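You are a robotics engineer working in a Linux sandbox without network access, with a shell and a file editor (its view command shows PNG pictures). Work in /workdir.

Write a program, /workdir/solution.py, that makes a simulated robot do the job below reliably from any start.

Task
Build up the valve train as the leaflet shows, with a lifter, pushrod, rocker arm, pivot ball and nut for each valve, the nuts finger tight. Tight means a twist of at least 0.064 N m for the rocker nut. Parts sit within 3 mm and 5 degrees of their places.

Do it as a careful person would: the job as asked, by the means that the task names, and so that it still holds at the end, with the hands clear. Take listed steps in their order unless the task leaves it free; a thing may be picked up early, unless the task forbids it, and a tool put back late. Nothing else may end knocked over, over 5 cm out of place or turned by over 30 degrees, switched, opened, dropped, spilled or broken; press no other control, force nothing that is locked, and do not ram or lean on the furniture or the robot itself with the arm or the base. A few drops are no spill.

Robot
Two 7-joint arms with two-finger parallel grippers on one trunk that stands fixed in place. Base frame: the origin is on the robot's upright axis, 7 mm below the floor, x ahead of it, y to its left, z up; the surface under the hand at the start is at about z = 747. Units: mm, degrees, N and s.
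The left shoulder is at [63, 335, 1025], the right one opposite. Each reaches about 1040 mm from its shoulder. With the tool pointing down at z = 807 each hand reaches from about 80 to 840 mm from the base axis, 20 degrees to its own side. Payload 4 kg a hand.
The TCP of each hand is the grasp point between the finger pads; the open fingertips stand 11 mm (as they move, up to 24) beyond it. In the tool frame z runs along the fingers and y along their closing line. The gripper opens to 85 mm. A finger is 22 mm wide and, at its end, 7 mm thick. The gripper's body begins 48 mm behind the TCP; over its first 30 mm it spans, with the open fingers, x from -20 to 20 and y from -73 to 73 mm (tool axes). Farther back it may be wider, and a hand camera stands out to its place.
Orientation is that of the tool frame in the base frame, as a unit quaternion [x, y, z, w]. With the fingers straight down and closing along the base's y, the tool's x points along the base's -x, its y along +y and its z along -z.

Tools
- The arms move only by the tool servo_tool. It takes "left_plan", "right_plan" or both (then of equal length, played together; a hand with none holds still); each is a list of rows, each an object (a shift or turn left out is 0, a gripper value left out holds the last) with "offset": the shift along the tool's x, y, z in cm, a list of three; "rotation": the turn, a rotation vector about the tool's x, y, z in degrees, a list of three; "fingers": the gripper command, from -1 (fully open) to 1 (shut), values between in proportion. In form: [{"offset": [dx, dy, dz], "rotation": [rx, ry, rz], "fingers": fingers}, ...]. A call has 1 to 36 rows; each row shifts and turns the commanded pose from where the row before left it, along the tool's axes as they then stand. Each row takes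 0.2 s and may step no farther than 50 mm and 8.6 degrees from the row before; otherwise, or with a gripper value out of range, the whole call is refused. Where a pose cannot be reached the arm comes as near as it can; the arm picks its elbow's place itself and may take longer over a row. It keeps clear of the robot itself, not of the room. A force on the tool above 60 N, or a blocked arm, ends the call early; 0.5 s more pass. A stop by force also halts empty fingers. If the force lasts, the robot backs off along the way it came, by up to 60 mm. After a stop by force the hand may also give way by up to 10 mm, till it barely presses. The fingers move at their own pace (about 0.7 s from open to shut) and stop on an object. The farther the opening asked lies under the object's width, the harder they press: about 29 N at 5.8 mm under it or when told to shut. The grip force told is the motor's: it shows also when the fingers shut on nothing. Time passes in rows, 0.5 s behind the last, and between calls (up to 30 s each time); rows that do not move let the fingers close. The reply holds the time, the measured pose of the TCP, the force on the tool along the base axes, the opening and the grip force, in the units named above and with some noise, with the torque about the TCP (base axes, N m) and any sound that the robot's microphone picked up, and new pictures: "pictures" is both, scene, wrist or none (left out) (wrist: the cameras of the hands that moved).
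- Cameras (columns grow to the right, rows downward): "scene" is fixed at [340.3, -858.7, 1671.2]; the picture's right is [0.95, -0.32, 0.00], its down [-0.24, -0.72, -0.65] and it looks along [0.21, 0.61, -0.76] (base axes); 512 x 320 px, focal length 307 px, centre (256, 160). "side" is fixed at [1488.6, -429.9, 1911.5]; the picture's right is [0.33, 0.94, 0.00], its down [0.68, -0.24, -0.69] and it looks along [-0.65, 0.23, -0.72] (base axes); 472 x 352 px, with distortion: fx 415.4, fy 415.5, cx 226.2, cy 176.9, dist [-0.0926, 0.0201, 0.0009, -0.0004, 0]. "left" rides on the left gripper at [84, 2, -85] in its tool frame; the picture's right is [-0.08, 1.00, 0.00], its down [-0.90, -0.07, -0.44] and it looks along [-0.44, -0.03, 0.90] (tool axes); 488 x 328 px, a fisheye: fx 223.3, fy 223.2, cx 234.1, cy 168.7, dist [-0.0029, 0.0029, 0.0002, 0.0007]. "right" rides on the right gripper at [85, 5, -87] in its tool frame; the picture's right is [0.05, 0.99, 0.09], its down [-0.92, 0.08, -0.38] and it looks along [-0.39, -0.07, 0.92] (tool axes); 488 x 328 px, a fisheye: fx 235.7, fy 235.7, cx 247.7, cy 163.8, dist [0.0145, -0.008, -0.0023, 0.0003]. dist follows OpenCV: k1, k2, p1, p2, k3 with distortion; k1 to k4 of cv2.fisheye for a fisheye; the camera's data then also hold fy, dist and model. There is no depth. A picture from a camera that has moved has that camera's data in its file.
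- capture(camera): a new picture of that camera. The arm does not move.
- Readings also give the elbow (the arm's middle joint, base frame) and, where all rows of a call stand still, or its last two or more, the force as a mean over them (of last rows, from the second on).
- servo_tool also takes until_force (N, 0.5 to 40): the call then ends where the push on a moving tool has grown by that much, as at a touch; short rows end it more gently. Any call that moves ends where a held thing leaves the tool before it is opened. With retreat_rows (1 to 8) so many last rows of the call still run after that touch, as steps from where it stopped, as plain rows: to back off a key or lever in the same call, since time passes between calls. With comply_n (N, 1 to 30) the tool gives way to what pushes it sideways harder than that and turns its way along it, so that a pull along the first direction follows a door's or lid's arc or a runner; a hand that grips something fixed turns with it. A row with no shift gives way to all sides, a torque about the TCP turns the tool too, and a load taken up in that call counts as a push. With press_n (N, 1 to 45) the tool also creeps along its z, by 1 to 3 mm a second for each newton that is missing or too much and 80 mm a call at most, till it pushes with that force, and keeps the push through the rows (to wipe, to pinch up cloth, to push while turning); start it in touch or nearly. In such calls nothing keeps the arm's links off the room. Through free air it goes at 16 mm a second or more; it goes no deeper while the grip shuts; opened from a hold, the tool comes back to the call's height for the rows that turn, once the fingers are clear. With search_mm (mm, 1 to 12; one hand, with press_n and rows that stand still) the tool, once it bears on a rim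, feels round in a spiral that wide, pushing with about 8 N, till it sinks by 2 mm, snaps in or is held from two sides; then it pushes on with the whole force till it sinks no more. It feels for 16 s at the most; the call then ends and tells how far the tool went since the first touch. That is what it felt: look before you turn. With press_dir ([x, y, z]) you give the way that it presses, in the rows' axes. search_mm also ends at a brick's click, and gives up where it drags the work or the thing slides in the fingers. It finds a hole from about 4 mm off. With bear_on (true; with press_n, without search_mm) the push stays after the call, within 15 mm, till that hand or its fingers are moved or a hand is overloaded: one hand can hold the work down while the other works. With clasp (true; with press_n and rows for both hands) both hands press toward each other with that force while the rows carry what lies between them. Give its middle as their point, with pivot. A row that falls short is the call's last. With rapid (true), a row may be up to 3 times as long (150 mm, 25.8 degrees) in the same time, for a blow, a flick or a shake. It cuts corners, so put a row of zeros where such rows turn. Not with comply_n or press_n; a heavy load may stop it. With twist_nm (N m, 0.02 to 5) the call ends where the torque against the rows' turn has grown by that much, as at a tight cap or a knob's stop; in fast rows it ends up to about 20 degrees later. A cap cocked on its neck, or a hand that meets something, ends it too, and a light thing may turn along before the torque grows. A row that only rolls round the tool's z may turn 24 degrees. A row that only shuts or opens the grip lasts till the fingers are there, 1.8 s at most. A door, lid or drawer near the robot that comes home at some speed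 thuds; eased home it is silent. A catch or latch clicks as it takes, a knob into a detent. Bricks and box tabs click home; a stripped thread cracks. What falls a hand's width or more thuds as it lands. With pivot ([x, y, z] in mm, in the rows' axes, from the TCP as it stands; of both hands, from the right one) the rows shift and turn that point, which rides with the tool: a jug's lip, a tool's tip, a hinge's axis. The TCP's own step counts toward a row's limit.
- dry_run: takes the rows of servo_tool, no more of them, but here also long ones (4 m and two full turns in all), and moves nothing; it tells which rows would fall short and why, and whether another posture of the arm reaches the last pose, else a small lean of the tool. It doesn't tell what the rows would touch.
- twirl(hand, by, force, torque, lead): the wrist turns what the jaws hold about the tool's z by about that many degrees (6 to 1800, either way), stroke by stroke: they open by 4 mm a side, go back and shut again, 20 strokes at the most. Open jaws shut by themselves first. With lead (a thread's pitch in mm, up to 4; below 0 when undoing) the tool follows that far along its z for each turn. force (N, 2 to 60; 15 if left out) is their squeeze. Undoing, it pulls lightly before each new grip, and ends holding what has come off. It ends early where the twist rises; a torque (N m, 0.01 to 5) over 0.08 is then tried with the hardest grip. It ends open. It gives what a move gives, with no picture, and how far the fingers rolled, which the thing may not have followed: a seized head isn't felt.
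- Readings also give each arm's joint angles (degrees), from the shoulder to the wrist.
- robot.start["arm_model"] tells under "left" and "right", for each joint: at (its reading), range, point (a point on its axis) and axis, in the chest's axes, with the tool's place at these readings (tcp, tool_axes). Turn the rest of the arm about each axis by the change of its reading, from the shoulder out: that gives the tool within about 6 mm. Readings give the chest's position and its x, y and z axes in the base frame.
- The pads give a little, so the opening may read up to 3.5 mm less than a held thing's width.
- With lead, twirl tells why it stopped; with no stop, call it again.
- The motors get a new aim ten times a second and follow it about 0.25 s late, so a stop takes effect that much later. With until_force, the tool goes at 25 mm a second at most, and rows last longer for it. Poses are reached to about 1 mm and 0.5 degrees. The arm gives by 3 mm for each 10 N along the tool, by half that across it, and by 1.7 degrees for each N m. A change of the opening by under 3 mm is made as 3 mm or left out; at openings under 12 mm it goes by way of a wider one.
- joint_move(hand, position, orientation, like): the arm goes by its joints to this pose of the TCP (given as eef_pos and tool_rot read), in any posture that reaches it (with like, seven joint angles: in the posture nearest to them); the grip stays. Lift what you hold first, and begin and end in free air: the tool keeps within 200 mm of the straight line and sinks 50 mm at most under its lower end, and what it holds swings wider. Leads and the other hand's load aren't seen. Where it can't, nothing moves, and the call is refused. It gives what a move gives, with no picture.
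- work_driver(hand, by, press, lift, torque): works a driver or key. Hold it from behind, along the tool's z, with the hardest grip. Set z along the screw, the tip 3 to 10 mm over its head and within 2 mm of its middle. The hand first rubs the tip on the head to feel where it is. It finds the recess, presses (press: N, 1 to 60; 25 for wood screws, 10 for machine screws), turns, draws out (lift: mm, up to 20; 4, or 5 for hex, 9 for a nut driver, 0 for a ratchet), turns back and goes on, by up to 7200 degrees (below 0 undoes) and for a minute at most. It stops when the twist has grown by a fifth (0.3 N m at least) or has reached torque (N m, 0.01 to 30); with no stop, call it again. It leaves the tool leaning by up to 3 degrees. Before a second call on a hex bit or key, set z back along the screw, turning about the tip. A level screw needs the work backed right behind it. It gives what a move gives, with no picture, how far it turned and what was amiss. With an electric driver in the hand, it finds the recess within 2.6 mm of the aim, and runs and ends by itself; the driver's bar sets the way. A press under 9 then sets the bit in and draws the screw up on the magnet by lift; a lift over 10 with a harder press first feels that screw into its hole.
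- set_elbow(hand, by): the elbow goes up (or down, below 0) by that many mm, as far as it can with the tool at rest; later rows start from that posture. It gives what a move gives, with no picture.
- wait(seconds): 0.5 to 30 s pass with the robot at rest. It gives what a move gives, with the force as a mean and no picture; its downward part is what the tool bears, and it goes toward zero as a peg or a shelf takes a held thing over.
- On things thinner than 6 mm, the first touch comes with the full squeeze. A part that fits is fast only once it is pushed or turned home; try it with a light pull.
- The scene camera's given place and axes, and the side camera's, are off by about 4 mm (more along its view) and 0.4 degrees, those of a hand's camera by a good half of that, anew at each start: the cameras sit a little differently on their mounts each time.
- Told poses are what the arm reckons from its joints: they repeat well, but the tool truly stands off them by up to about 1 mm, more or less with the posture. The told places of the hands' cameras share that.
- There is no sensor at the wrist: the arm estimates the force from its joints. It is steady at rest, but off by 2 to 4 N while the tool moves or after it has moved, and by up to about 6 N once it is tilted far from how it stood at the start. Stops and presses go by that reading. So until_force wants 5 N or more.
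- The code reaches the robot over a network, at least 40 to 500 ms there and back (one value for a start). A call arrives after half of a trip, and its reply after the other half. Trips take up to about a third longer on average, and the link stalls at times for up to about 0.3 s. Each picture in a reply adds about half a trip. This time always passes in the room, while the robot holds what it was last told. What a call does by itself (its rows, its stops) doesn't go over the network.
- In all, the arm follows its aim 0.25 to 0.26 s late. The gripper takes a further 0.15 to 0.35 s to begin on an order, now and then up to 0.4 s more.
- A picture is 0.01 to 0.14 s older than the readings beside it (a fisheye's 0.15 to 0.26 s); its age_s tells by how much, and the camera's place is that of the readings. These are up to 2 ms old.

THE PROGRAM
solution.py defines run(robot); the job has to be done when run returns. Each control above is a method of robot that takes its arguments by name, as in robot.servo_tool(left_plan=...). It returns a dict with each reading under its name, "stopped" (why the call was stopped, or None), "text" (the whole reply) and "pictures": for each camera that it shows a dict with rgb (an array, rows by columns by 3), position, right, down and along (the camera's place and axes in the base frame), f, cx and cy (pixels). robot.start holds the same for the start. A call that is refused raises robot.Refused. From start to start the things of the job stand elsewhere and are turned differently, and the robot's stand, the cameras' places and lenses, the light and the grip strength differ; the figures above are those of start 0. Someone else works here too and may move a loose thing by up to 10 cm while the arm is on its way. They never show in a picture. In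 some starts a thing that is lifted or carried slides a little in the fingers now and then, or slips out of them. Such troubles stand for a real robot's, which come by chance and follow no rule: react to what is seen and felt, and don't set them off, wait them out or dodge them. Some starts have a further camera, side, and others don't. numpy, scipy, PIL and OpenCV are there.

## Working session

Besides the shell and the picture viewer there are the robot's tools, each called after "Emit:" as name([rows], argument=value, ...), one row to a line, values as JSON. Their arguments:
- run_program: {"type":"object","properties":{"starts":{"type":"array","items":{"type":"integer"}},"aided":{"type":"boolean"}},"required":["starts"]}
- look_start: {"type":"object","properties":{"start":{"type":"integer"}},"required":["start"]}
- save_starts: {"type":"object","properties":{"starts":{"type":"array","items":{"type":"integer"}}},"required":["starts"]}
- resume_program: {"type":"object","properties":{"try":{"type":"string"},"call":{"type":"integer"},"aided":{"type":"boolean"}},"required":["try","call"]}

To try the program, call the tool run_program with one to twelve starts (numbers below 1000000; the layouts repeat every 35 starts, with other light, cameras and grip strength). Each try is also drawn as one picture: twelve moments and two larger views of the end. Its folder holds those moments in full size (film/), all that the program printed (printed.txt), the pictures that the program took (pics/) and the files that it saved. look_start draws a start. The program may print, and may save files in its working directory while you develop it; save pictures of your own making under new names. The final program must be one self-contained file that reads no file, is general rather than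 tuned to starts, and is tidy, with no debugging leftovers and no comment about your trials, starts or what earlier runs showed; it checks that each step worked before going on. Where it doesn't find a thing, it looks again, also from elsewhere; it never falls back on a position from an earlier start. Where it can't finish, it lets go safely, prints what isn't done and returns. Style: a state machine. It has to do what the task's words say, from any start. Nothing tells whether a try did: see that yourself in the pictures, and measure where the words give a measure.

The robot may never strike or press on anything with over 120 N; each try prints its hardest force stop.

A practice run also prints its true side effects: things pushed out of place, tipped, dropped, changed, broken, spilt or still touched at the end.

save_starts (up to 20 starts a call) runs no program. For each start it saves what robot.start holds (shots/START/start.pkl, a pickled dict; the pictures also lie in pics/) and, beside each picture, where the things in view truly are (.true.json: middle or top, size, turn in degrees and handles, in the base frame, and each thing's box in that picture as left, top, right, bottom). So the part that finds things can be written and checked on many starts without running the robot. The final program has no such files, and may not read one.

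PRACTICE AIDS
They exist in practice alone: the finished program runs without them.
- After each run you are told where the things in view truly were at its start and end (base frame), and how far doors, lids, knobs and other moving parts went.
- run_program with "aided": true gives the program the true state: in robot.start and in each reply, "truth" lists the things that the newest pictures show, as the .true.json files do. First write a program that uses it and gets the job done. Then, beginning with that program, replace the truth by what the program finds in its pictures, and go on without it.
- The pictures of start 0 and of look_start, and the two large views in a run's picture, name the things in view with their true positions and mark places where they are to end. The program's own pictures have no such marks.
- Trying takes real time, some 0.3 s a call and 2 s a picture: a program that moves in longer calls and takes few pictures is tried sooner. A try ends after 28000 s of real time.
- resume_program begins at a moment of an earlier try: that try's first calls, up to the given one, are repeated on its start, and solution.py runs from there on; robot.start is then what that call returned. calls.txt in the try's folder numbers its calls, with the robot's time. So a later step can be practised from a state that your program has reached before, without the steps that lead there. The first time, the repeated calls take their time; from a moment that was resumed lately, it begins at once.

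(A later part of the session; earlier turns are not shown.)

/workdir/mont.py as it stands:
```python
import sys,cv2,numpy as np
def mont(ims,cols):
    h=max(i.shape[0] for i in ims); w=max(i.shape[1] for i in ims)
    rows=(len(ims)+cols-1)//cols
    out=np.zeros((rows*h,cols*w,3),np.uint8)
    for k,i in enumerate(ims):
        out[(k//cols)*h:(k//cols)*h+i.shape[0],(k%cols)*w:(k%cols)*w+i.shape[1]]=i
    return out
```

```bash
cd /workdir; ls runs/004_start0 runs/004_start0/pics | head -70; head -40 runs/004_start0/printed.txt | cut -c1-600; cat runs/004_start0/calls.txt | cut -c1-200 | head -5
```

```text
runs/004_start0:
calls.txt
film
film.png
log.pkl
pics
printed.txt
solution.py

runs/004_start0/pics:
000_left.json
000_left.png
000_right.json
000_right.png
000_scene.json
000_scene.png
000_side.json
000_side.png
001_left.json
001_left.png
002_left.json
002_left.png
004_left.json
004_left.png
006_left.json
006_left.png
008_left.json
008_left.png
010_right.json
010_right.png
012_right.json
012_right.png
014_right.json
014_right.png
016_right.json
016_right.png
017_right.json
017_right.png
020_right.json
020_right.png
021_right.json
021_right.png
022_right.json
022_right.png
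024_right.json
024_right.png
027_right.json
027_right.png
/workdir/runs/004_start0 ['.link', 'solution.py', 'printed.txt', 'pics']
[{'name': 'hydraulic lifter', 'centre': [613.0, 186.0, 782.0], 'size': [21.0, 21.0, 50.0], 'yaw': -143.0, 'tilt': 0, 'foot_top_z': [757.0, 807.0]}, {'name': 'pushrod', 'centre': [677.0, 194.0, 827.0], 'size': [8.0, 8.0, 139.0], 'yaw': -115.0, 'tilt': 1, 'foot_top_z': [757.0, 896.0]}] 16
left 5 rows t 2.4 wall 2.1 err [-0.5 -1.3  0.9] [0.11 0.11 0.11] None [15.7, 21.9, 5.3, 72.7, -1.9, 85.6, 169.3] [-0.3, 0.2, -1.3]
time_s: 2.4
left_eef_pos: [519.5, 228.7, 1080.9]
left_tool_rot: [-0.001, 1.0, 0.001, -0.001]
left_contact_force: [-0.3, 0.2, -1.3]
left_moment: [-0.03, -0.11, -0.12]
left_finger_gap: 85.1
left_grip_force: 0.1
left_joint angles: [15.7, 21.9, 5.3, 72.7, -1.9, 85.6, 169.3]
left_elbow: [213.1, 293.1, 1415.0]
right_eef_pos: [417.7, -192.8, 1116.5]
right_tool_rot: [0.0, 1.0, 0.0, 0.0]
right_contact_force: [0.2, 0.4, 0.2]
right_moment: [-0.09, 0.04, -0.02]
right_finger_gap: 85.1
right_grip_force: 0.1
right_joint angles: [-22.4, 17.3, -59.5, 81.8, 14.8, 89.2, 143.9]
right_elbow: [167.2, -383.1, 1428.2]
left joints allow a turn about the tool's z of: [10.0, -360.0]
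chest position: [0.1, 0.0, 1024.7]
chest axes: [[1.0, 0.0, 0.0], [0.0, 1.0, 0.0], [0.0, 0.0, 1.0]]
left 6 rows t 5.3 wall 2.2 err [ 1.3  0.6 -0.5] [-0.04  0.12  0.11] None [40.6, 23.0, 16.9, 97.4, 24.4, 26.3, 134.1] [-1.6, 1.1, -2.3]
left 2 rows t 6.6 wall 1.3 err [0.5 0.1 0.5] [-0.03 -0.13 -0.25] None [32.5, 31.3, 12.9, 91.5, 22.4, 22.0, 138.4] [-1.4, 0.7, -0.8]
left 2 rows t 8.8 wall 1.1 err [-0.4 -1.   0.1] [-0.15 -0.13  0.07] None [41.5, 22.9, 17.8, 97.7, 24.2, 26.1, 134.0] [-1.0, 1.3, -1.8]
left 5 rows t 10.8 wall 1.6 err [-0.6  0.   0.1] [ 0.27 -0.1   0.08] None [4.1, 30.4, -22.2, 101.6, 19.9, 31.1, 168.1] [-2.3, 0.5, -0.2]
left 5 rows t 12.7 wall 1.6 err [ 0.9  0.  -0.9] [-0.57  0.11  0.  ] None [-14.9, 40.5, -26.4, 94.2, 21.3, 50.5, 160.3] [-2.1, 0.0, 0.2]
left 6 rows t 15.0 wall 1.2 err [-0.5 -1.   0.3] [ 0.23 -0.11 -0.11] None [-45.0, 8.7, -47.9, 99.4, 7.0, 74.7, 175.6] [-1.0, -0.2, -0.6]
right 5 rows t 17.5 wall 1.8 err [-0.1 -0.9  1.8] [ 0.   -0.11  0.  ] None [-5.8, 41.4, -49.5, 63.5, 30.3, 87.1, 142.9] [1.0, -0.9, -1.4]
right 3 rows t 19.2 wall 1.4 err [ 0.3  1.1 -1.3] [0.   0.11 0.  ] None [5.1, 55.9, -43.9, 29.6, 35.8, 101.2, 154.5] [-0.1, 0.0, 0.0]
right 5 rows t 22.0 wall 1.3 err [ 0.7  0.3 -0.9] [0. 0. 0.] None [-11.5, 32.4, -53.3, 80.8, 25.9, 79.5, 137.9] [1.2, -0.9, -0.5]
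right 4 rows t 24.5 wall 1.9 err [-0.6  0.5  0. ] [ 0.17 -0.13 -0.19] None [8.5, 31.0, -25.7, 123.5, 91.2, 26.3, 67.4] [0.7, -2.7, 1.2]
right 4 rows t 26.6 wall 1.8 err [ 0.2 -1.2  0.9] [0.11 0.   0.  ] None [-18.6, 44.4, -50.4, 115.1, 49.7, 44.9, 118.0] [1.2, 0.2, 0.5]
right 3 rows t 28.2 wall 1.3 err [ 0.6 -0.6  0. ] [-0.23  0.    0.11] None [-36.3, 45.6, -49.3, 117.5, 53.3, 42.8, 132.7] [1.3, 0.1, -1.2]
right 3 rows t 29.7 wall 0.8 err [ 0.1  0.6 -0.2] [-0.34  0.11  0.11] None [-42.8, 45.5, -55.7, 101.5, 44.5, 58.0, 149.6] [0.0, -1.4, -0.2]
right 3 rows t 31.8 wall 1.8 err [-1.5 -0.8  1. ] [ 0.11 -0.11  0.11] None [-38.3, 57.9, -51.3, 80.5, 47.1, 64.1, 159.8] [0.7, 0.1, 0.4]
right 4 rows t 33.5 wall 1.4 err [ 0.5  1.2 -0.8] [ 0.34 -0.11  0.23] None [-55.4, 57.9, -52.5, 85.5, 49.3, 61.7, 172.0] [1.0, -0.7, -0.3]
right 8 rows t 36.1 wall 2.0 err [-0.5 -1.3 -0.5] [-0.3   0.17 -0.26] None [-49.2, 52.2, -38.4, 85.8, 37.1, 55.2, 119.6] [1.0, -1.6, 0.2]
right 8 rows t 38.6 wall 1.9 err [0.  0.5 0.7] [-0.06  0.1  -0.25] None [-41.5, 48.1, -23.5, 86.0, 22.7, 50.7, 70.2] [0.9, -0.9, -0.9]
1 2.4 s servo_tool
2 5.3 s servo_tool
3 6.6 s servo_tool
4 8.8 s servo_tool
5 10.8 s servo_tool
```

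View /workdir/runs/004_start0/film.png

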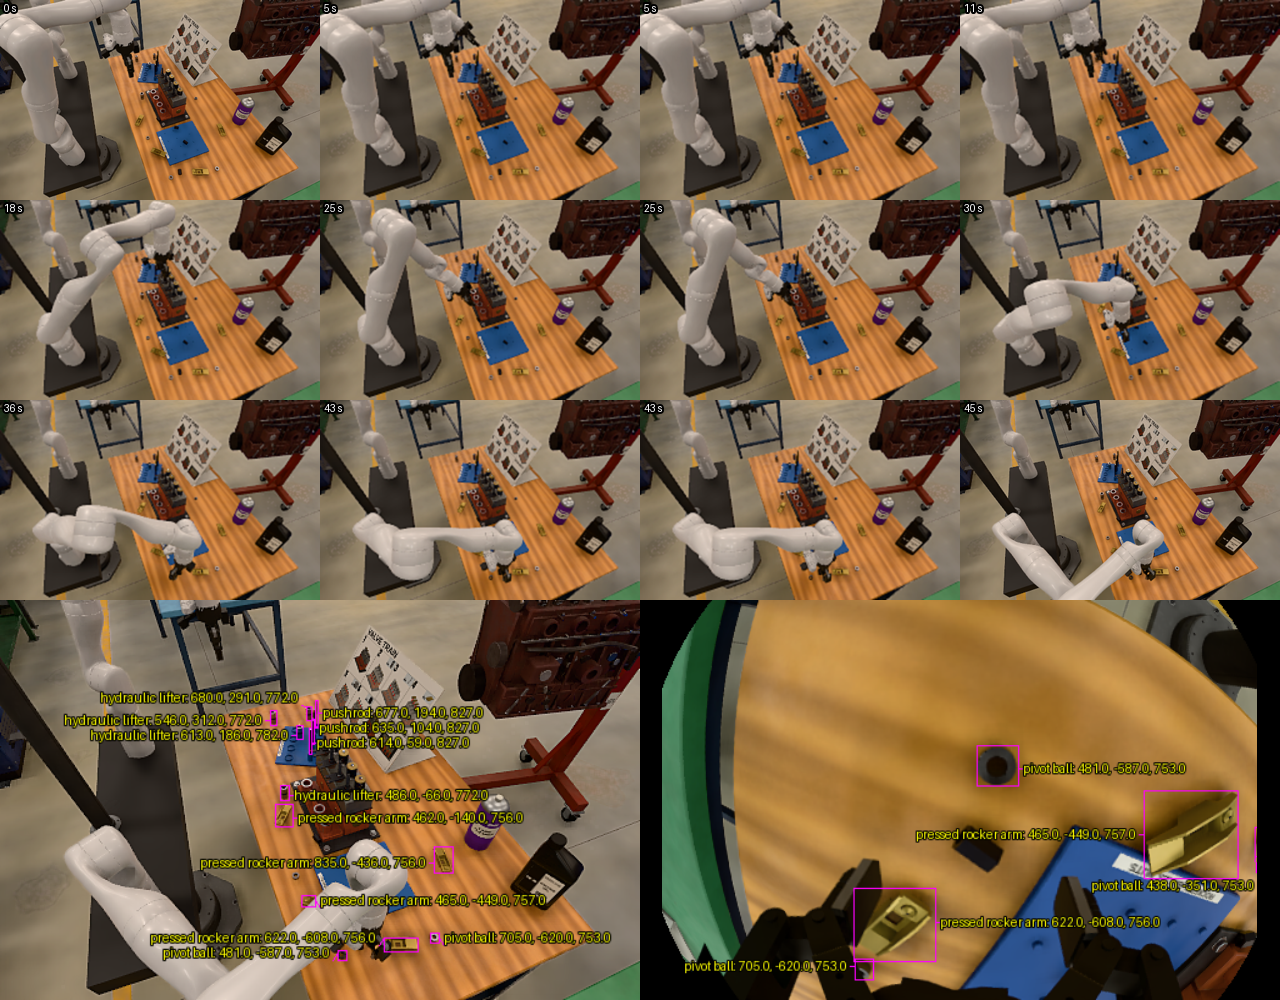

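```bash
cd /workdir; cat > show.py <<'E'
import sys,cv2,glob,numpy as np
from mont import mont
# show.py out scale cols run id1 id2 ...
out,s,cols,run=sys.argv[1],float(sys.argv[2]),int(sys.argv[3]),sys.argv[4]
ims=[]
for i in sys.argv[5:]:
    f=sorted(glob.glob(f'runs/{run}*/pics/{int(i):03d}_*.png'))[0]
    im=cv2.imread(f)
    if 'scene' not in f and 'side' not in f: im=im[::-1,::-1]
    im=cv2.resize(im,None,fx=s,fy=s,interpolation=cv2.INTER_CUBIC)
    im=(255*(im/255.)**0.7).astype(np.uint8)
    cv2.putText(im,str(i),(5,25),0,0.8,(0,255,255),2); ims.append(im)
cv2.imwrite(out,mont(ims,cols))
E
python3 show.py v/a.png 2 2 004 2 4 6 8; python3 show.py v/b.png 2 2 004 10 12 14 16;  python3 show.py v/c.png 2 2 004 17 20 21 22
```

```text
(no output)
```

View /workdir/v/a.png

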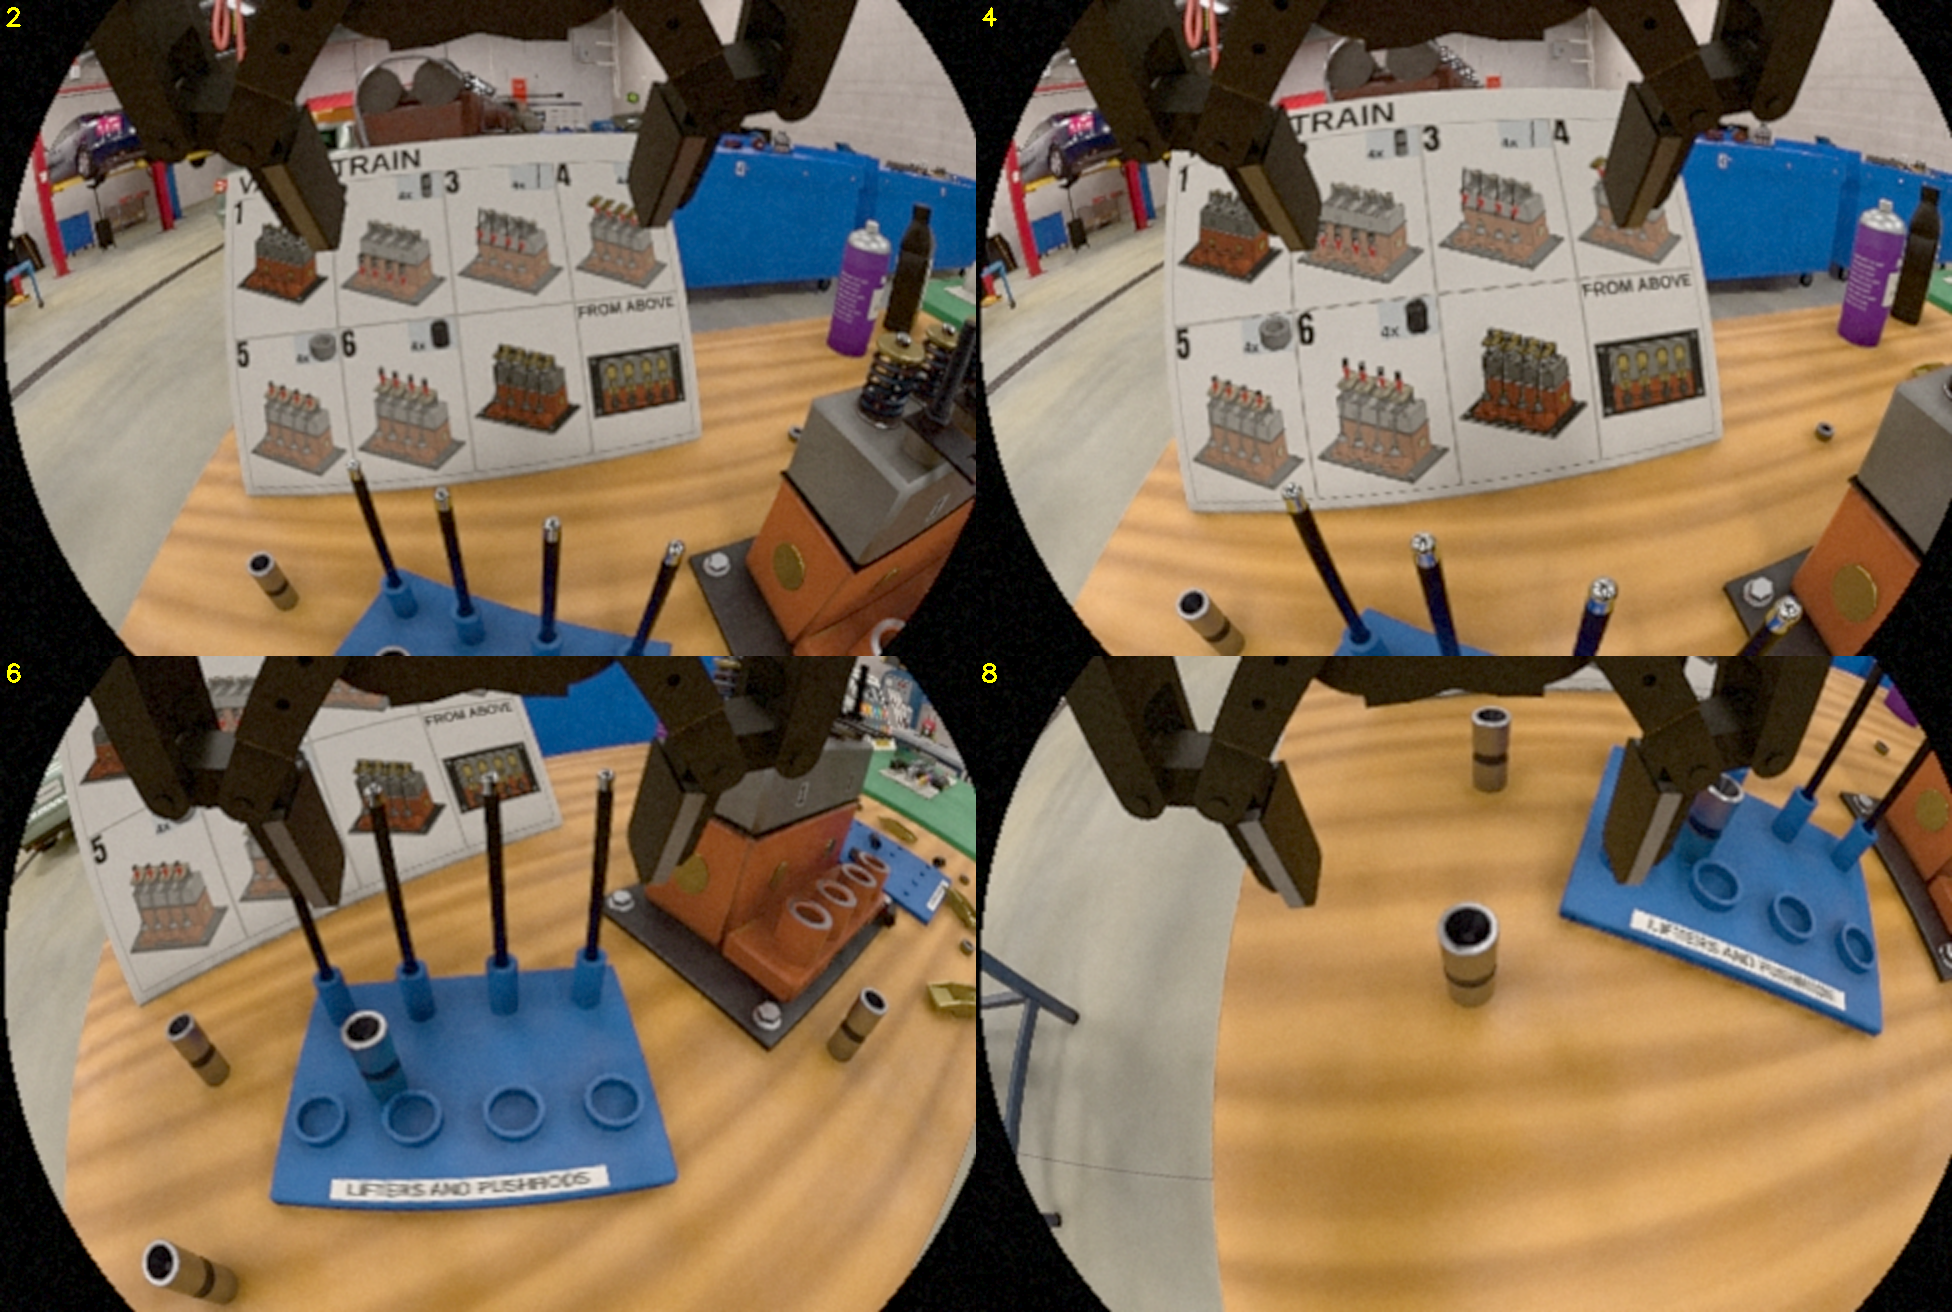

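View /workdir/v/b.png

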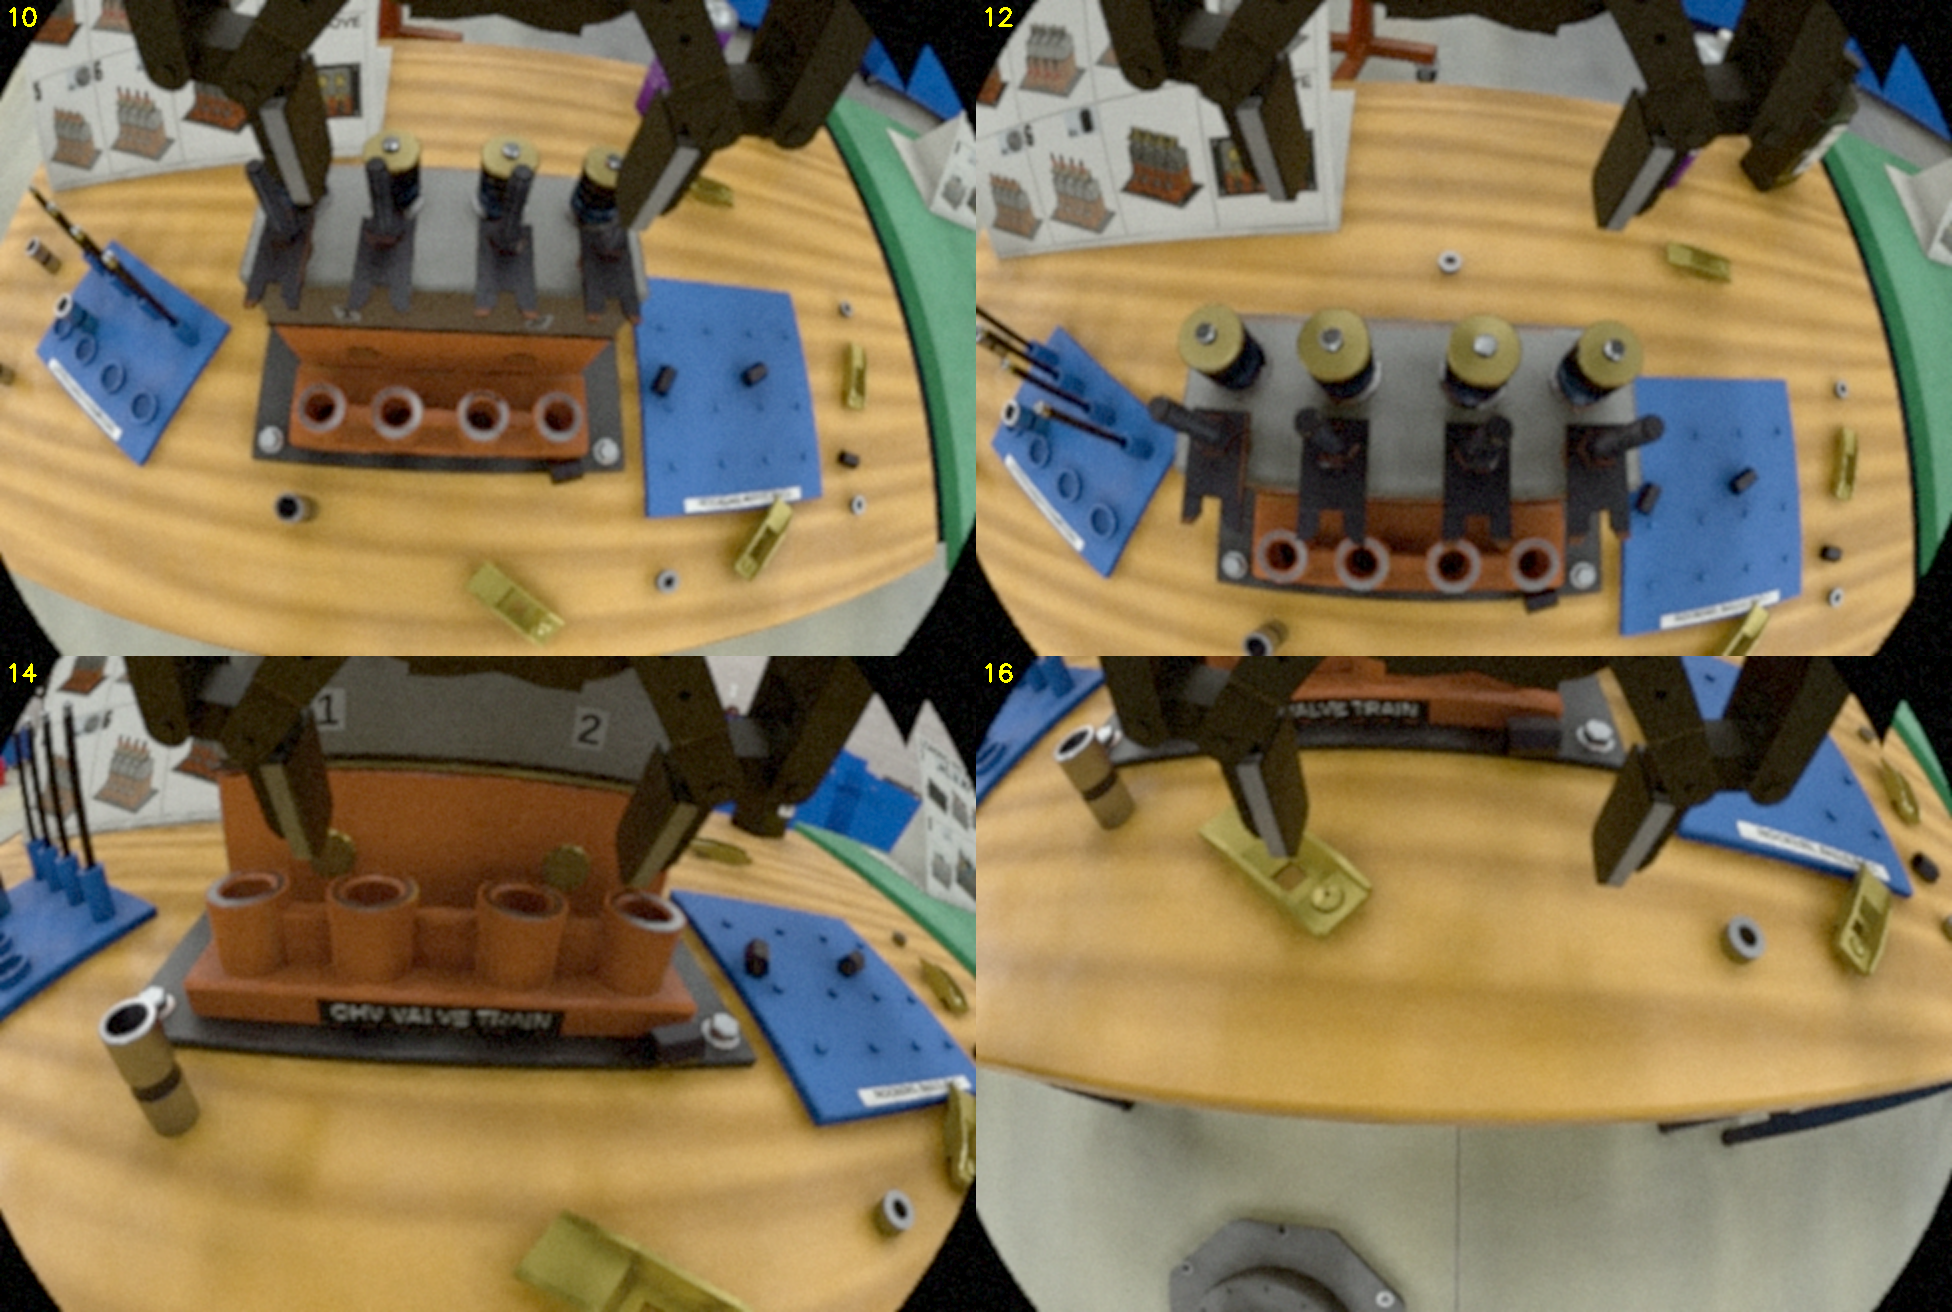

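View /workdir/v/c.png

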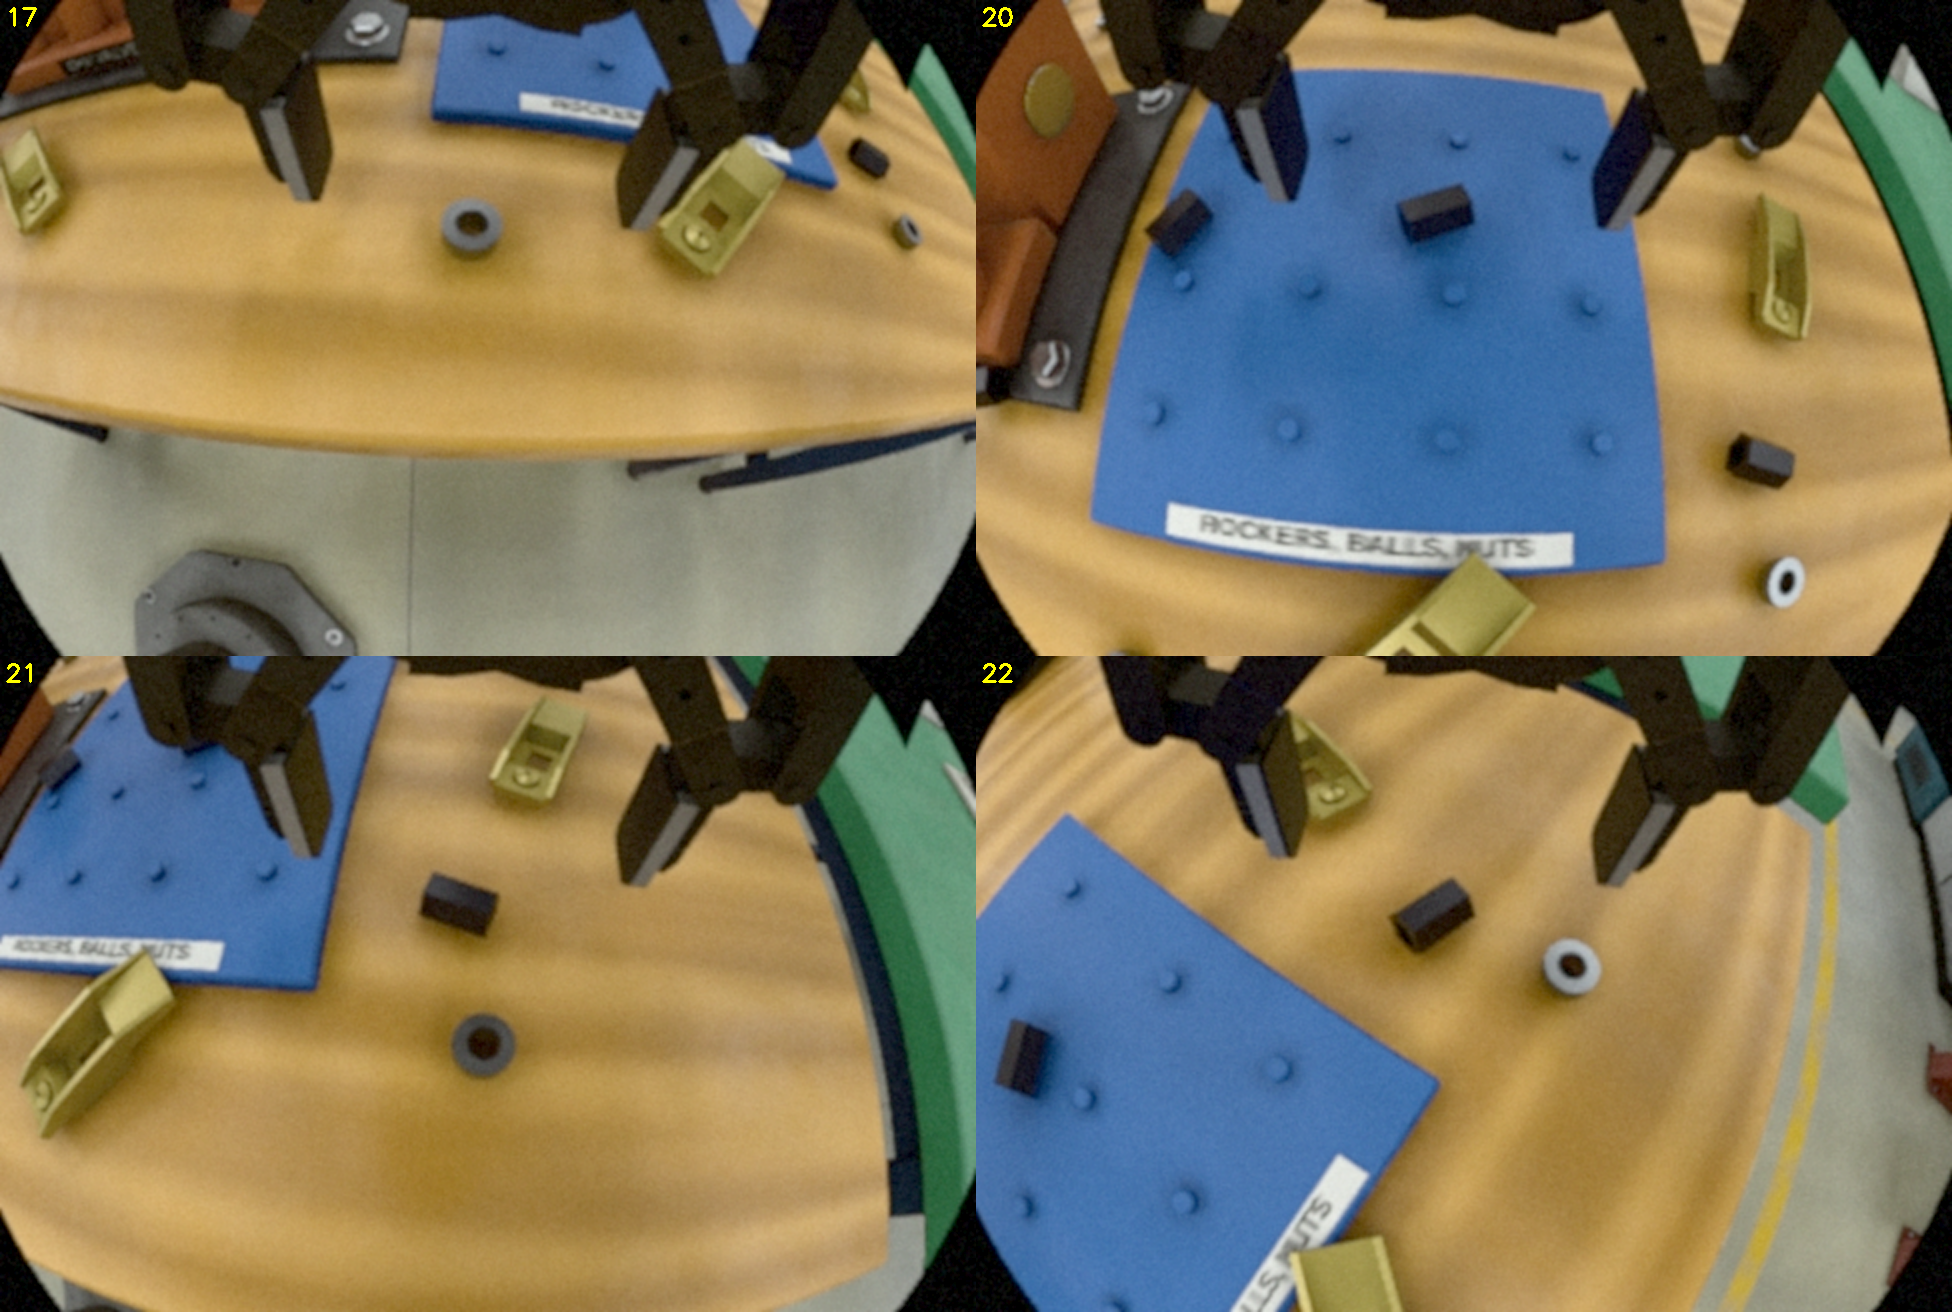

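```bash
cd /workdir; cat > k1.py <<'E'
import pickle,numpy as np
from scipy.spatial.transform import Rotation as Rot
np.set_printoptions(precision=3,suppress=True,linewidth=150)
L=pickle.load(open('runs/004_start0/log.pkl','rb'))
def fk(m,q,full=False):
    R=np.eye(3);t=np.zeros(3);P=[];A=[]
    for i in range(7):
        a=np.array(m['axis'][i]);a/=np.linalg.norm(a);p=np.array(m['point'][i])
        P.append(R@p+t);A.append(R@a)
        Ri=Rot.from_rotvec(a*np.radians(q[i]-m['at'][i])).as_matrix()
        t=t+R@(p-Ri@p);R=R@Ri
    if full: return np.array(P),np.array(A),R@m['tcp']+t,R@np.array(m['tool_axes']).T
    return R@m['tcp']+t,R@np.array(m['tool_axes']).T
for h in('left','right'):
    m=L[0]['arm_model'][h]
    P,A,p,R=fk(m,np.zeros(7),True);print(np.c_[P,A],p,R,sep='\n')
    for l in L[::3]:
        p,R=fk(m,l[h+'_joint angles'])
        print(p+l['chest position']-l[h+'_eef_pos'],Rot.from_matrix(R@Rot.from_quat(l[h+'_tool_rot']).as_matrix().T).as_rotvec(degrees=True),l['chest position'])
for s in range(36):
    d=pickle.load(open(f'shots/{s}/start.pkl','rb'))
    o=[]
    for h in('left','right'):
        c=d['pictures'][h];R=Rot.from_quat(d[h+'_tool_rot']).as_matrix()
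        o+=[np.array(d[h+'_eef_pos']).round(),(R.T@(c['position']-d[h+'_eef_pos'])).round(),(R.T@c['along']).round(2),round(c['f'])]
    if s<14: print(s,*o,c['rgb'].shape,c['model'])
E
python3 k1.py
```

```text
[[  60.     330.    -128.4      0.       0.      -1.   ]
 [  59.994  335.385   -0.       0.       1.       0.   ]
 [  59.966  341.766  210.361    0.       0.       1.   ]
 [  60.04   335.406  420.724   -0.       1.       0.   ]
 [  59.988  328.967  629.126    0.       0.       1.   ]
 [  59.997  328.83   735.085   -0.       1.      -0.   ]
 [  60.013  328.68   902.586    0.       0.       1.   ]]
[  60.012  328.685 1044.586]
[[-1.  0.  0.]
 [-0. -1.  0.]
 [ 0.  0.  1.]]
[0.363 0.045 0.268] [ 0.001 -0.062  0.013] [0.1, 0.0, 1024.7]
[-0.343  0.443 -0.793] [0.035 0.022 0.041] [0.0, 0.0, 1024.7]
[-0.195  0.903 -0.155] [ 0.091  0.05  -0.041] [0.1, 0.0, 1024.7]
[-0.374 -0.031 -0.402] [-0.034  0.033 -0.031] [0.1, 0.0, 1024.7]
[0.31  0.198 0.023] [-0.038  0.049 -0.019] [0.1, 0.0, 1024.7]
[0.31  0.098 0.123] [-0.038 -0.066 -0.019] [0.1, 0.0, 1024.7]
[ 0.21  -0.002  0.123] [-0.038 -0.066 -0.019] [0.1, 0.0, 1024.7]
[[  60.    -330.    -128.4      0.       0.       1.   ]
 [  60.055 -335.385    0.      -0.       1.       0.   ]
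 [  60.027 -341.727  210.342    0.       0.      -1.   ]
 [  59.968 -335.362  420.76    -0.       1.       0.   ]
 [  60.001 -328.981  629.274    0.       0.      -1.   ]
 [  59.929 -328.83   735.109   -0.       1.       0.   ]
 [  59.95  -328.68   902.609   -0.       0.      -1.   ]]
[  59.972 -328.697 1044.609]
[[-1.  0.  0.]
 [-0. -1. -0.]
 [ 0. -0.  1.]]
[-0.096  0.132 -0.01 ] [ 0.027 -0.095  0.03 ] [0.1, 0.0, 1024.7]
[-0.096  0.232 -0.01 ] [0.027 0.02  0.03 ] [0.0, 0.0, 1024.7]
[ 0.004  0.232 -0.01 ] [0.027 0.02  0.03 ] [0.1, 0.0, 1024.7]
[-0.162 -0.005  0.42 ] [-0.021 -0.024  0.031] [0.1, 0.0, 1024.7]
[ 0.636  0.04  -0.336] [-0.03  -0.075  0.022] [0.1, 0.0, 1024.7]
[ 0.471  0.187 -0.303] [0.045 0.034 0.056] [0.1, 0.0, 1024.7]
[ 0.601 -0.325 -0.017] [-0.019 -0.011  0.002] [0.1, 0.0, 1024.7]
0 [ 344.  152. 1195.] [ 84.   4. -86.] [-0.44 -0.03  0.9 ] 223 [ 418. -193. 1117.] [ 85.   5. -87.] [-0.39 -0.07  0.92] 236 (328, 488, 3) fisheye
1 [ 357.  118. 1185.] [ 79.  -3. -81.] [-0.38 -0.01  0.92] 230 [ 344. -152. 1181.] [ 79.  -3. -83.] [-0.36 -0.03  0.93] 227 (328, 488, 3) fisheye
2 [ 426.  176. 1081.] [ 80.   3. -83.] [-0.4  -0.06  0.91] 217 [ 437. -142. 1086.] [ 81.   0. -84.] [-0.36  0.04  0.93] 239 (328, 488, 3) fisheye
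3 [ 447.  107. 1133.] [ 82.   6. -84.] [-0.49 -0.03  0.87] 223 [ 413. -354. 1147.] [ 75.  -5. -81.] [-0.37 -0.04  0.93] 221 (328, 488, 3) fisheye
4 [ 434.  153. 1108.] [ 76.   5. -81.] [-0.4   0.05  0.92] 235 [ 351. -135. 1185.] [ 83.  -1. -86.] [-0.44  0.03  0.9 ] 234 (328, 488, 3) fisheye
5 [ 390.  244. 1174.] [ 80.   4. -83.] [-0.38  0.05  0.92] 227 [ 369.  -77. 1160.] [ 81.  -7. -87.] [-0.39  0.06  0.92] 242 (328, 488, 3) fisheye
6 [ 422.  459. 1104.] [ 77.   1. -83.] [-0.5   0.05  0.87] 246 [ 374.   46. 1070.] [ 84.   3. -86.] [-0.36 -0.02  0.93] 236 (328, 488, 3) fisheye
7 [ 349.  140. 1160.] [ 84.  -0. -85.] [-0.35  0.07  0.93] 224 [ 342. -157. 1203.] [ 75.  -1. -84.] [-0.48 -0.06  0.87] 235 (328, 488, 3) fisheye
8 [ 454.   76. 1060.] [ 79.   6. -86.] [-0.38 -0.06  0.92] 219 [ 448. -307. 1089.] [ 78.  -1. -81.] [-0.44  0.04  0.9 ] 224 (328, 488, 3) fisheye
9 [ 387.  456. 1114.] [ 76.   1. -84.] [-0.4  -0.03  0.92] 233 [ 376.  -15. 1137.] [ 79.   3. -82.] [-0.39 -0.05  0.92] 238 (328, 488, 3) fisheye
10 [ 457.  294. 1074.] [ 81.   1. -82.] [-0.44 -0.05  0.9 ] 222 [ 370.  -68. 1168.] [ 77.   5. -85.] [-0.48  0.06  0.88] 215 (328, 488, 3) fisheye
11 [ 388.  247. 1147.] [ 78.  -4. -80.] [-0.39 -0.06  0.92] 240 [ 374.  -42. 1074.] [ 77.   3. -86.] [-0.51 -0.01  0.86] 208 (328, 488, 3) fisheye
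12 [ 543.   -1. 1067.] [ 76.  -4. -86.] [-0.43  0.01  0.9 ] 240 [ 408. -427. 1090.] [ 83.   2. -84.] [-0.47 -0.02  0.88] 225 (328, 488, 3) fisheye
13 [ 400.  226. 1145.] [ 76.  -1. -80.] [-0.4  -0.05  0.92] 224 [ 442. -127. 1128.] [ 76.  -5. -86.] [-0.48 -0.06  0.88] 244 (328, 488, 3) fisheye
```

```bash
cd /workdir; cat > xp.py <<'E'
"""experiment helpers"""
import numpy as np, pickle, time, os
from scipy.spatial.transform import Rotation as Rot
np.set_printoptions(precision=2,suppress=True,linewidth=170)
def rot(ax,a): return Rot.from_euler(ax,a,degrees=True).as_matrix()
def tool(yaw=0,pitch=0,roll=0):
    return rot('z',yaw)@np.diag([-1.,1,-1])@rot('y',pitch)@rot('z',roll)
class B:
    def __init__(s,r):
        s.r=r; s.last=r.start; s.log=[r.start]; s.cmd={h:s.pose(h) for h in('left','right')}; s.v=True
    def pose(s,h): return np.array(s.last[h+'_eef_pos']),Rot.from_quat(s.last[h+'_tool_rot']).as_matrix()
    def note(s,r): s.last=r; s.log.append(r); return r
    def rep(s,h,tag=''):
        p,R=s.cmd[h];p1,R1=s.pose(h);l=s.last
        if s.v: print(len(s.log)-1,h[0],tag,'t',l['time_s'],'p',p1,'e',(p1-p).round(1),Rot.from_matrix(R1@R.T).as_rotvec(degrees=True).round(1),'F',l[h+'_contact_force'],'gap',l[h+'_finger_gap'],l[h+'_grip_force'],l['stopped'] or '')
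    def go(s,h,p=None,R=None,pic=None,f=None,step=45,still=0,tag='',**k):
        p0,R0=s.cmd[h]; p=p0 if p is None else np.array(p,float); R=R0 if R is None else R
        rv=Rot.from_matrix(R0.T@R).as_rotvec(degrees=True)
        n=int(max(1,np.ceil(np.linalg.norm(p-p0)/step),np.ceil(np.linalg.norm(rv)/8)))
        rows=[]
        for i in range(n):
            Ri=R0@Rot.from_rotvec(rv*i/n,degrees=True).as_matrix()
            rows.append(dict(offset=list(Ri.T@(p-p0)/n/10),rotation=list(rv/n)))
            if f is not None: rows[-1]['fingers']=f
        rows+=[dict(offset=[0,0,0])]*still
        if pic: k['pictures']=pic
        s.note(s.r.servo_tool(**{h+'_plan':rows},**k)); s.cmd[h]=(p,R)
        s.rep(h,tag)
        if s.last['stopped'] or k.get('until_force') or k.get('press_n'): s.cmd[h]=s.pose(h)
    def by(s,h,d,**k): s.go(h,s.cmd[h][0]+d,**k)
    def jm(s,h,p,R,like=None):
        k={} if like is None else dict(like=list(like))
        s.note(s.r.joint_move(hand=h,position=list(map(float,p)),orientation=list(Rot.from_matrix(R).as_quat()),**k)); s.cmd[h]=(np.array(p,float),R); s.rep(h,'jm %s'%s.last[h+'_joint angles'])
    def cap(s,c):
        r=s.r.capture(camera=c); s.log.append(r); return r
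    def save(s): pickle.dump(s.log,open('log.pkl','wb'))
E
cat > solution.py <<'E'
import sys; sys.path.insert(0,'/workdir')
from xp import *
def run(robot):
    b=B(robot); h='right'
    try:
        b.jm(h,[430,-300,1000],tool(180))
        print(b.last['text'])
        b.go(h,tag='zero')
        b.go(h,[400,-320,800]); b.go(h,tag='zero'); b.go(h,tag='zero',still=5)
        for d in (.3,.3,.3,.3,.3,.3,-.3,-.3,-.3,-.3,-.3,-.3): b.by(h,[d,0,0])
        for d in (1,1,1,-1,-1,-1): b.by(h,[0,d,0])
        r=b.cap('right'); print(r.keys(), r['text'])
        for f in (-1,-.5,0,.25,.5,.75,1):
            b.go(h,[400,-320,780],tool(180),f=f,still=5)
            b.go(h,pic='wrist',tag='f%.2f'%f)
            b.by(h,[0,0,-34],step=1,until_force=6,tag='touch')
            if f==1: print(b.last['text'])
            b.go(h,tag='zero',still=2)
            b.by(h,[0,0,1],still=2)
        b.go(h,[400,-320,820],tool(180),f=-1)
        print(robot.dry_run(right_plan=[dict(offset=[60,0,0])]))
        print(robot.dry_run(right_plan=[dict(offset=[10,0,0])]))
        print(robot.dry_run(right_plan=[dict(rotation=[0,0,100]),dict(rotation=[0,0,100]),dict(rotation=[0,0,100])]))
    finally: b.save()
E
```

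```text
(no output)
```

Emit:
run_program(starts=[0], aided=true)

```text
start 0: the program ran to its end; ended at 102 s after 63 calls; force stops 0; side effects: none; picture: runs/005_start0/film.png
truly, at the start (base frame, mm): hydraulic lifter middle [613.0, 186.0, 782.0], turned -143.0 degrees; pushrod middle [677.0, 194.0, 827.0], turned -115.0 degrees; pressed rocker arm middle [465.0, -449.0, 757.0], turned -131.0 degrees; pivot ball middle [438.0, -351.0, 753.0], turned 163.0 degrees; hydraulic lifter middle [486.0, -66.0, 772.0], turned -49.0 degrees; pushrod middle [656.0, 149.0, 827.0], turned -115.0 degrees; pressed rocker arm middle [425.0, -227.0, 756.0], turned -39.0 degrees; pivot ball middle [481.0, -587.0, 753.0], turned -159.0 degrees; hydraulic lifter middle [680.0, 291.0, 772.0], turned 44.0 degrees; pushrod middle [635.0, 104.0, 827.0], turned -115.0 degrees; pressed rocker arm middle [622.0, -608.0, 756.0], turned -109.0 degrees; pivot ball middle [705.0, -620.0, 753.0], turned 98.0 degrees; hydraulic lifter middle [546.0, 312.0, 772.0], turned -84.0 degrees; pushrod middle [614.0, 59.0, 827.0], turned -115.0 degrees; pressed rocker arm middle [835.0, -436.0, 756.0], turned -11.0 degrees; pivot ball middle [805.0, -181.0, 753.0], turned -176.0 degrees
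truly, at the end (base frame, mm): hydraulic lifter middle [613.0, 186.0, 782.0], turned -143.0 degrees; pushrod middle [677.0, 194.0, 827.0], turned -115.0 degrees; pressed rocker arm middle [465.0, -449.0, 757.0], turned -131.0 degrees; pivot ball middle [438.0, -351.0, 753.0], turned 163.0 degrees; hydraulic lifter middle [486.0, -66.0, 772.0], turned -49.0 degrees; pushrod middle [656.0, 149.0, 827.0], turned -115.0 degrees; pressed rocker arm middle [425.0, -227.0, 756.0], turned -39.0 degrees; pivot ball middle [481.0, -587.0, 753.0], turned -159.0 degrees; hydraulic lifter middle [680.0, 291.0, 772.0], turned 44.0 degrees; pushrod middle [635.0, 104.0, 827.0], turned -115.0 degrees; pressed rocker arm middle [622.0, -608.0, 756.0], turned -109.0 degrees; pivot ball middle [705.0, -620.0, 753.0], turned 98.0 degrees; hydraulic lifter middle [546.0, 312.0, 772.0], turned -84.0 degrees; pushrod middle [614.0, 59.0, 827.0], turned -115.0 degrees; pressed rocker arm middle [835.0, -436.0, 756.0], turned -11.0 degrees; pivot ball middle [805.0, -181.0, 753.0], turned -176.0 degrees
 'right hand would fall short': 'row 3 (row 3: joint 6, 7 at its end (1 is at the shoulder); short by 1.0 mm and 41.0 degrees; another posture of the arm reaches the last pose)', 'truth': [{'name': 'hydraulic lifter', 'centre': [613.0, 186.0, 782.0], 'size': [21.0, 21.0, 50.0], 'yaw': -143.0, 'tilt': 0, 'foot_top_z': [757.0, 807.0]}, {'name': 'pushrod', 'centre': [677.0, 194.0, 827.0], 'size': [8.0, 8.0, 139.0], 'yaw': -115.0, 'tilt': 1, 'foot_top_z': [757.0, 896.0]}, {'name': 'pressed rocker arm', 'centre': [465.0, -449.0, 757.0], 'size': [26.0, 77.0, 18.0], 'yaw': -131.0, 'tilt': 3, 'foot_top_z': [746.0, 767.0]}, {'name': 'pivot ball', 'centre': [438.0, -351.0, 753.0], 'size': [19.0, 19.0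, 11.0], 'yaw': 163.0, 'tilt': 0, 'foot_top_z': [747.0, 758.0]}, {'name': 'hydraulic lifter', 'centre': [486.0, -66.0, 772.0], 'size': [21.0, 21.0, 50.0], 'yaw': -49.0, 'tilt': 0, 'foot_top_z': [747.0, 797.0]}, {'name': 'pushrod', 'centre': [656.0, 149.0, 827.0], 'size': [8.0, 8.0, 139.0], 'yaw': -115.0, 'tilt': 1, 'foot_top_z': [757.0, 896.0]}, {'name': 'pressed rocker arm', 'centre': [425.0, -227.0, 756.0], 'size': [26.0, 77.0, 18.0], 'yaw': -39.0, 'tilt': 0, 'foot_top_z': [747.0, 765.0]}, {'name': 'pivot ball', 'centre': [481.0, -587.0, 753.0], 'size': [19.0, 19.0, 11.0], 'yaw': -159.0, 'tilt': 0, 'foot_top_z': [747.0, 758.0]}, {'name': 'hydraulic lifter', 'centre': [680.0, 291.0, 772.0], 'size': [21.0, 21.0, 50.0], 'yaw': 44.0, 'tilt': 0, 'foot_top_z': [747.0, 797.0]}, {'name': 'pushrod', 'centre': [635.0, 104.0, 827.0], 'size': [8.0, 8.0, 139.0], 'yaw': -115.0, 'tilt': 1, 'foot_top_z': [757.0, 896.0]}, {'name': 'pressed rocker arm', 'centre': [622.0, -608.0, 756.0], 'size': [26.0, 77.0, 18.0], 'yaw': -109.0, 'tilt': 0, 'foot_top_z': [747.0, 765.0]}, {'name': 'pivot ball', 'centre': [705.0, -620.0, 753.0], 'size': [19.0, 19.0, 11.0], 'yaw': 98.0, 'tilt': 0, 'foot_top_z': [747.0, 758.0]}, {'name': 'hydraulic lifter', 'centre': [546.0, 312.0, 772.0], 'size': [21.0, 21.0, 50.0], 'yaw': -84.0, 'tilt': 0, 'foot_top_z': [747.0, 797.0]}, {'name': 'pushrod', 'centre': [614.0, 59.0, 827.0], 'size': [8.0, 8.0, 139.0], 'yaw': -115.0, 'tilt': 1, 'foot_top_z': [757.0, 896.0]}, {'name': 'pressed rocker arm', 'centre': [835.0, -436.0, 756.0], 'size': [26.0, 77.0, 18.0], 'yaw': -11.0, 'tilt': 0, 'foot_top_z': [747.0, 765.0]}, {'name': 'pivot ball', 'centre': [805.0, -181.0, 753.0], 'size': [19.0, 19.0, 11.0], 'yaw': -176.0, 'tilt': 0, 'foot_top_z': [747.0, 758.0]}], 'pictures': {}}
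```

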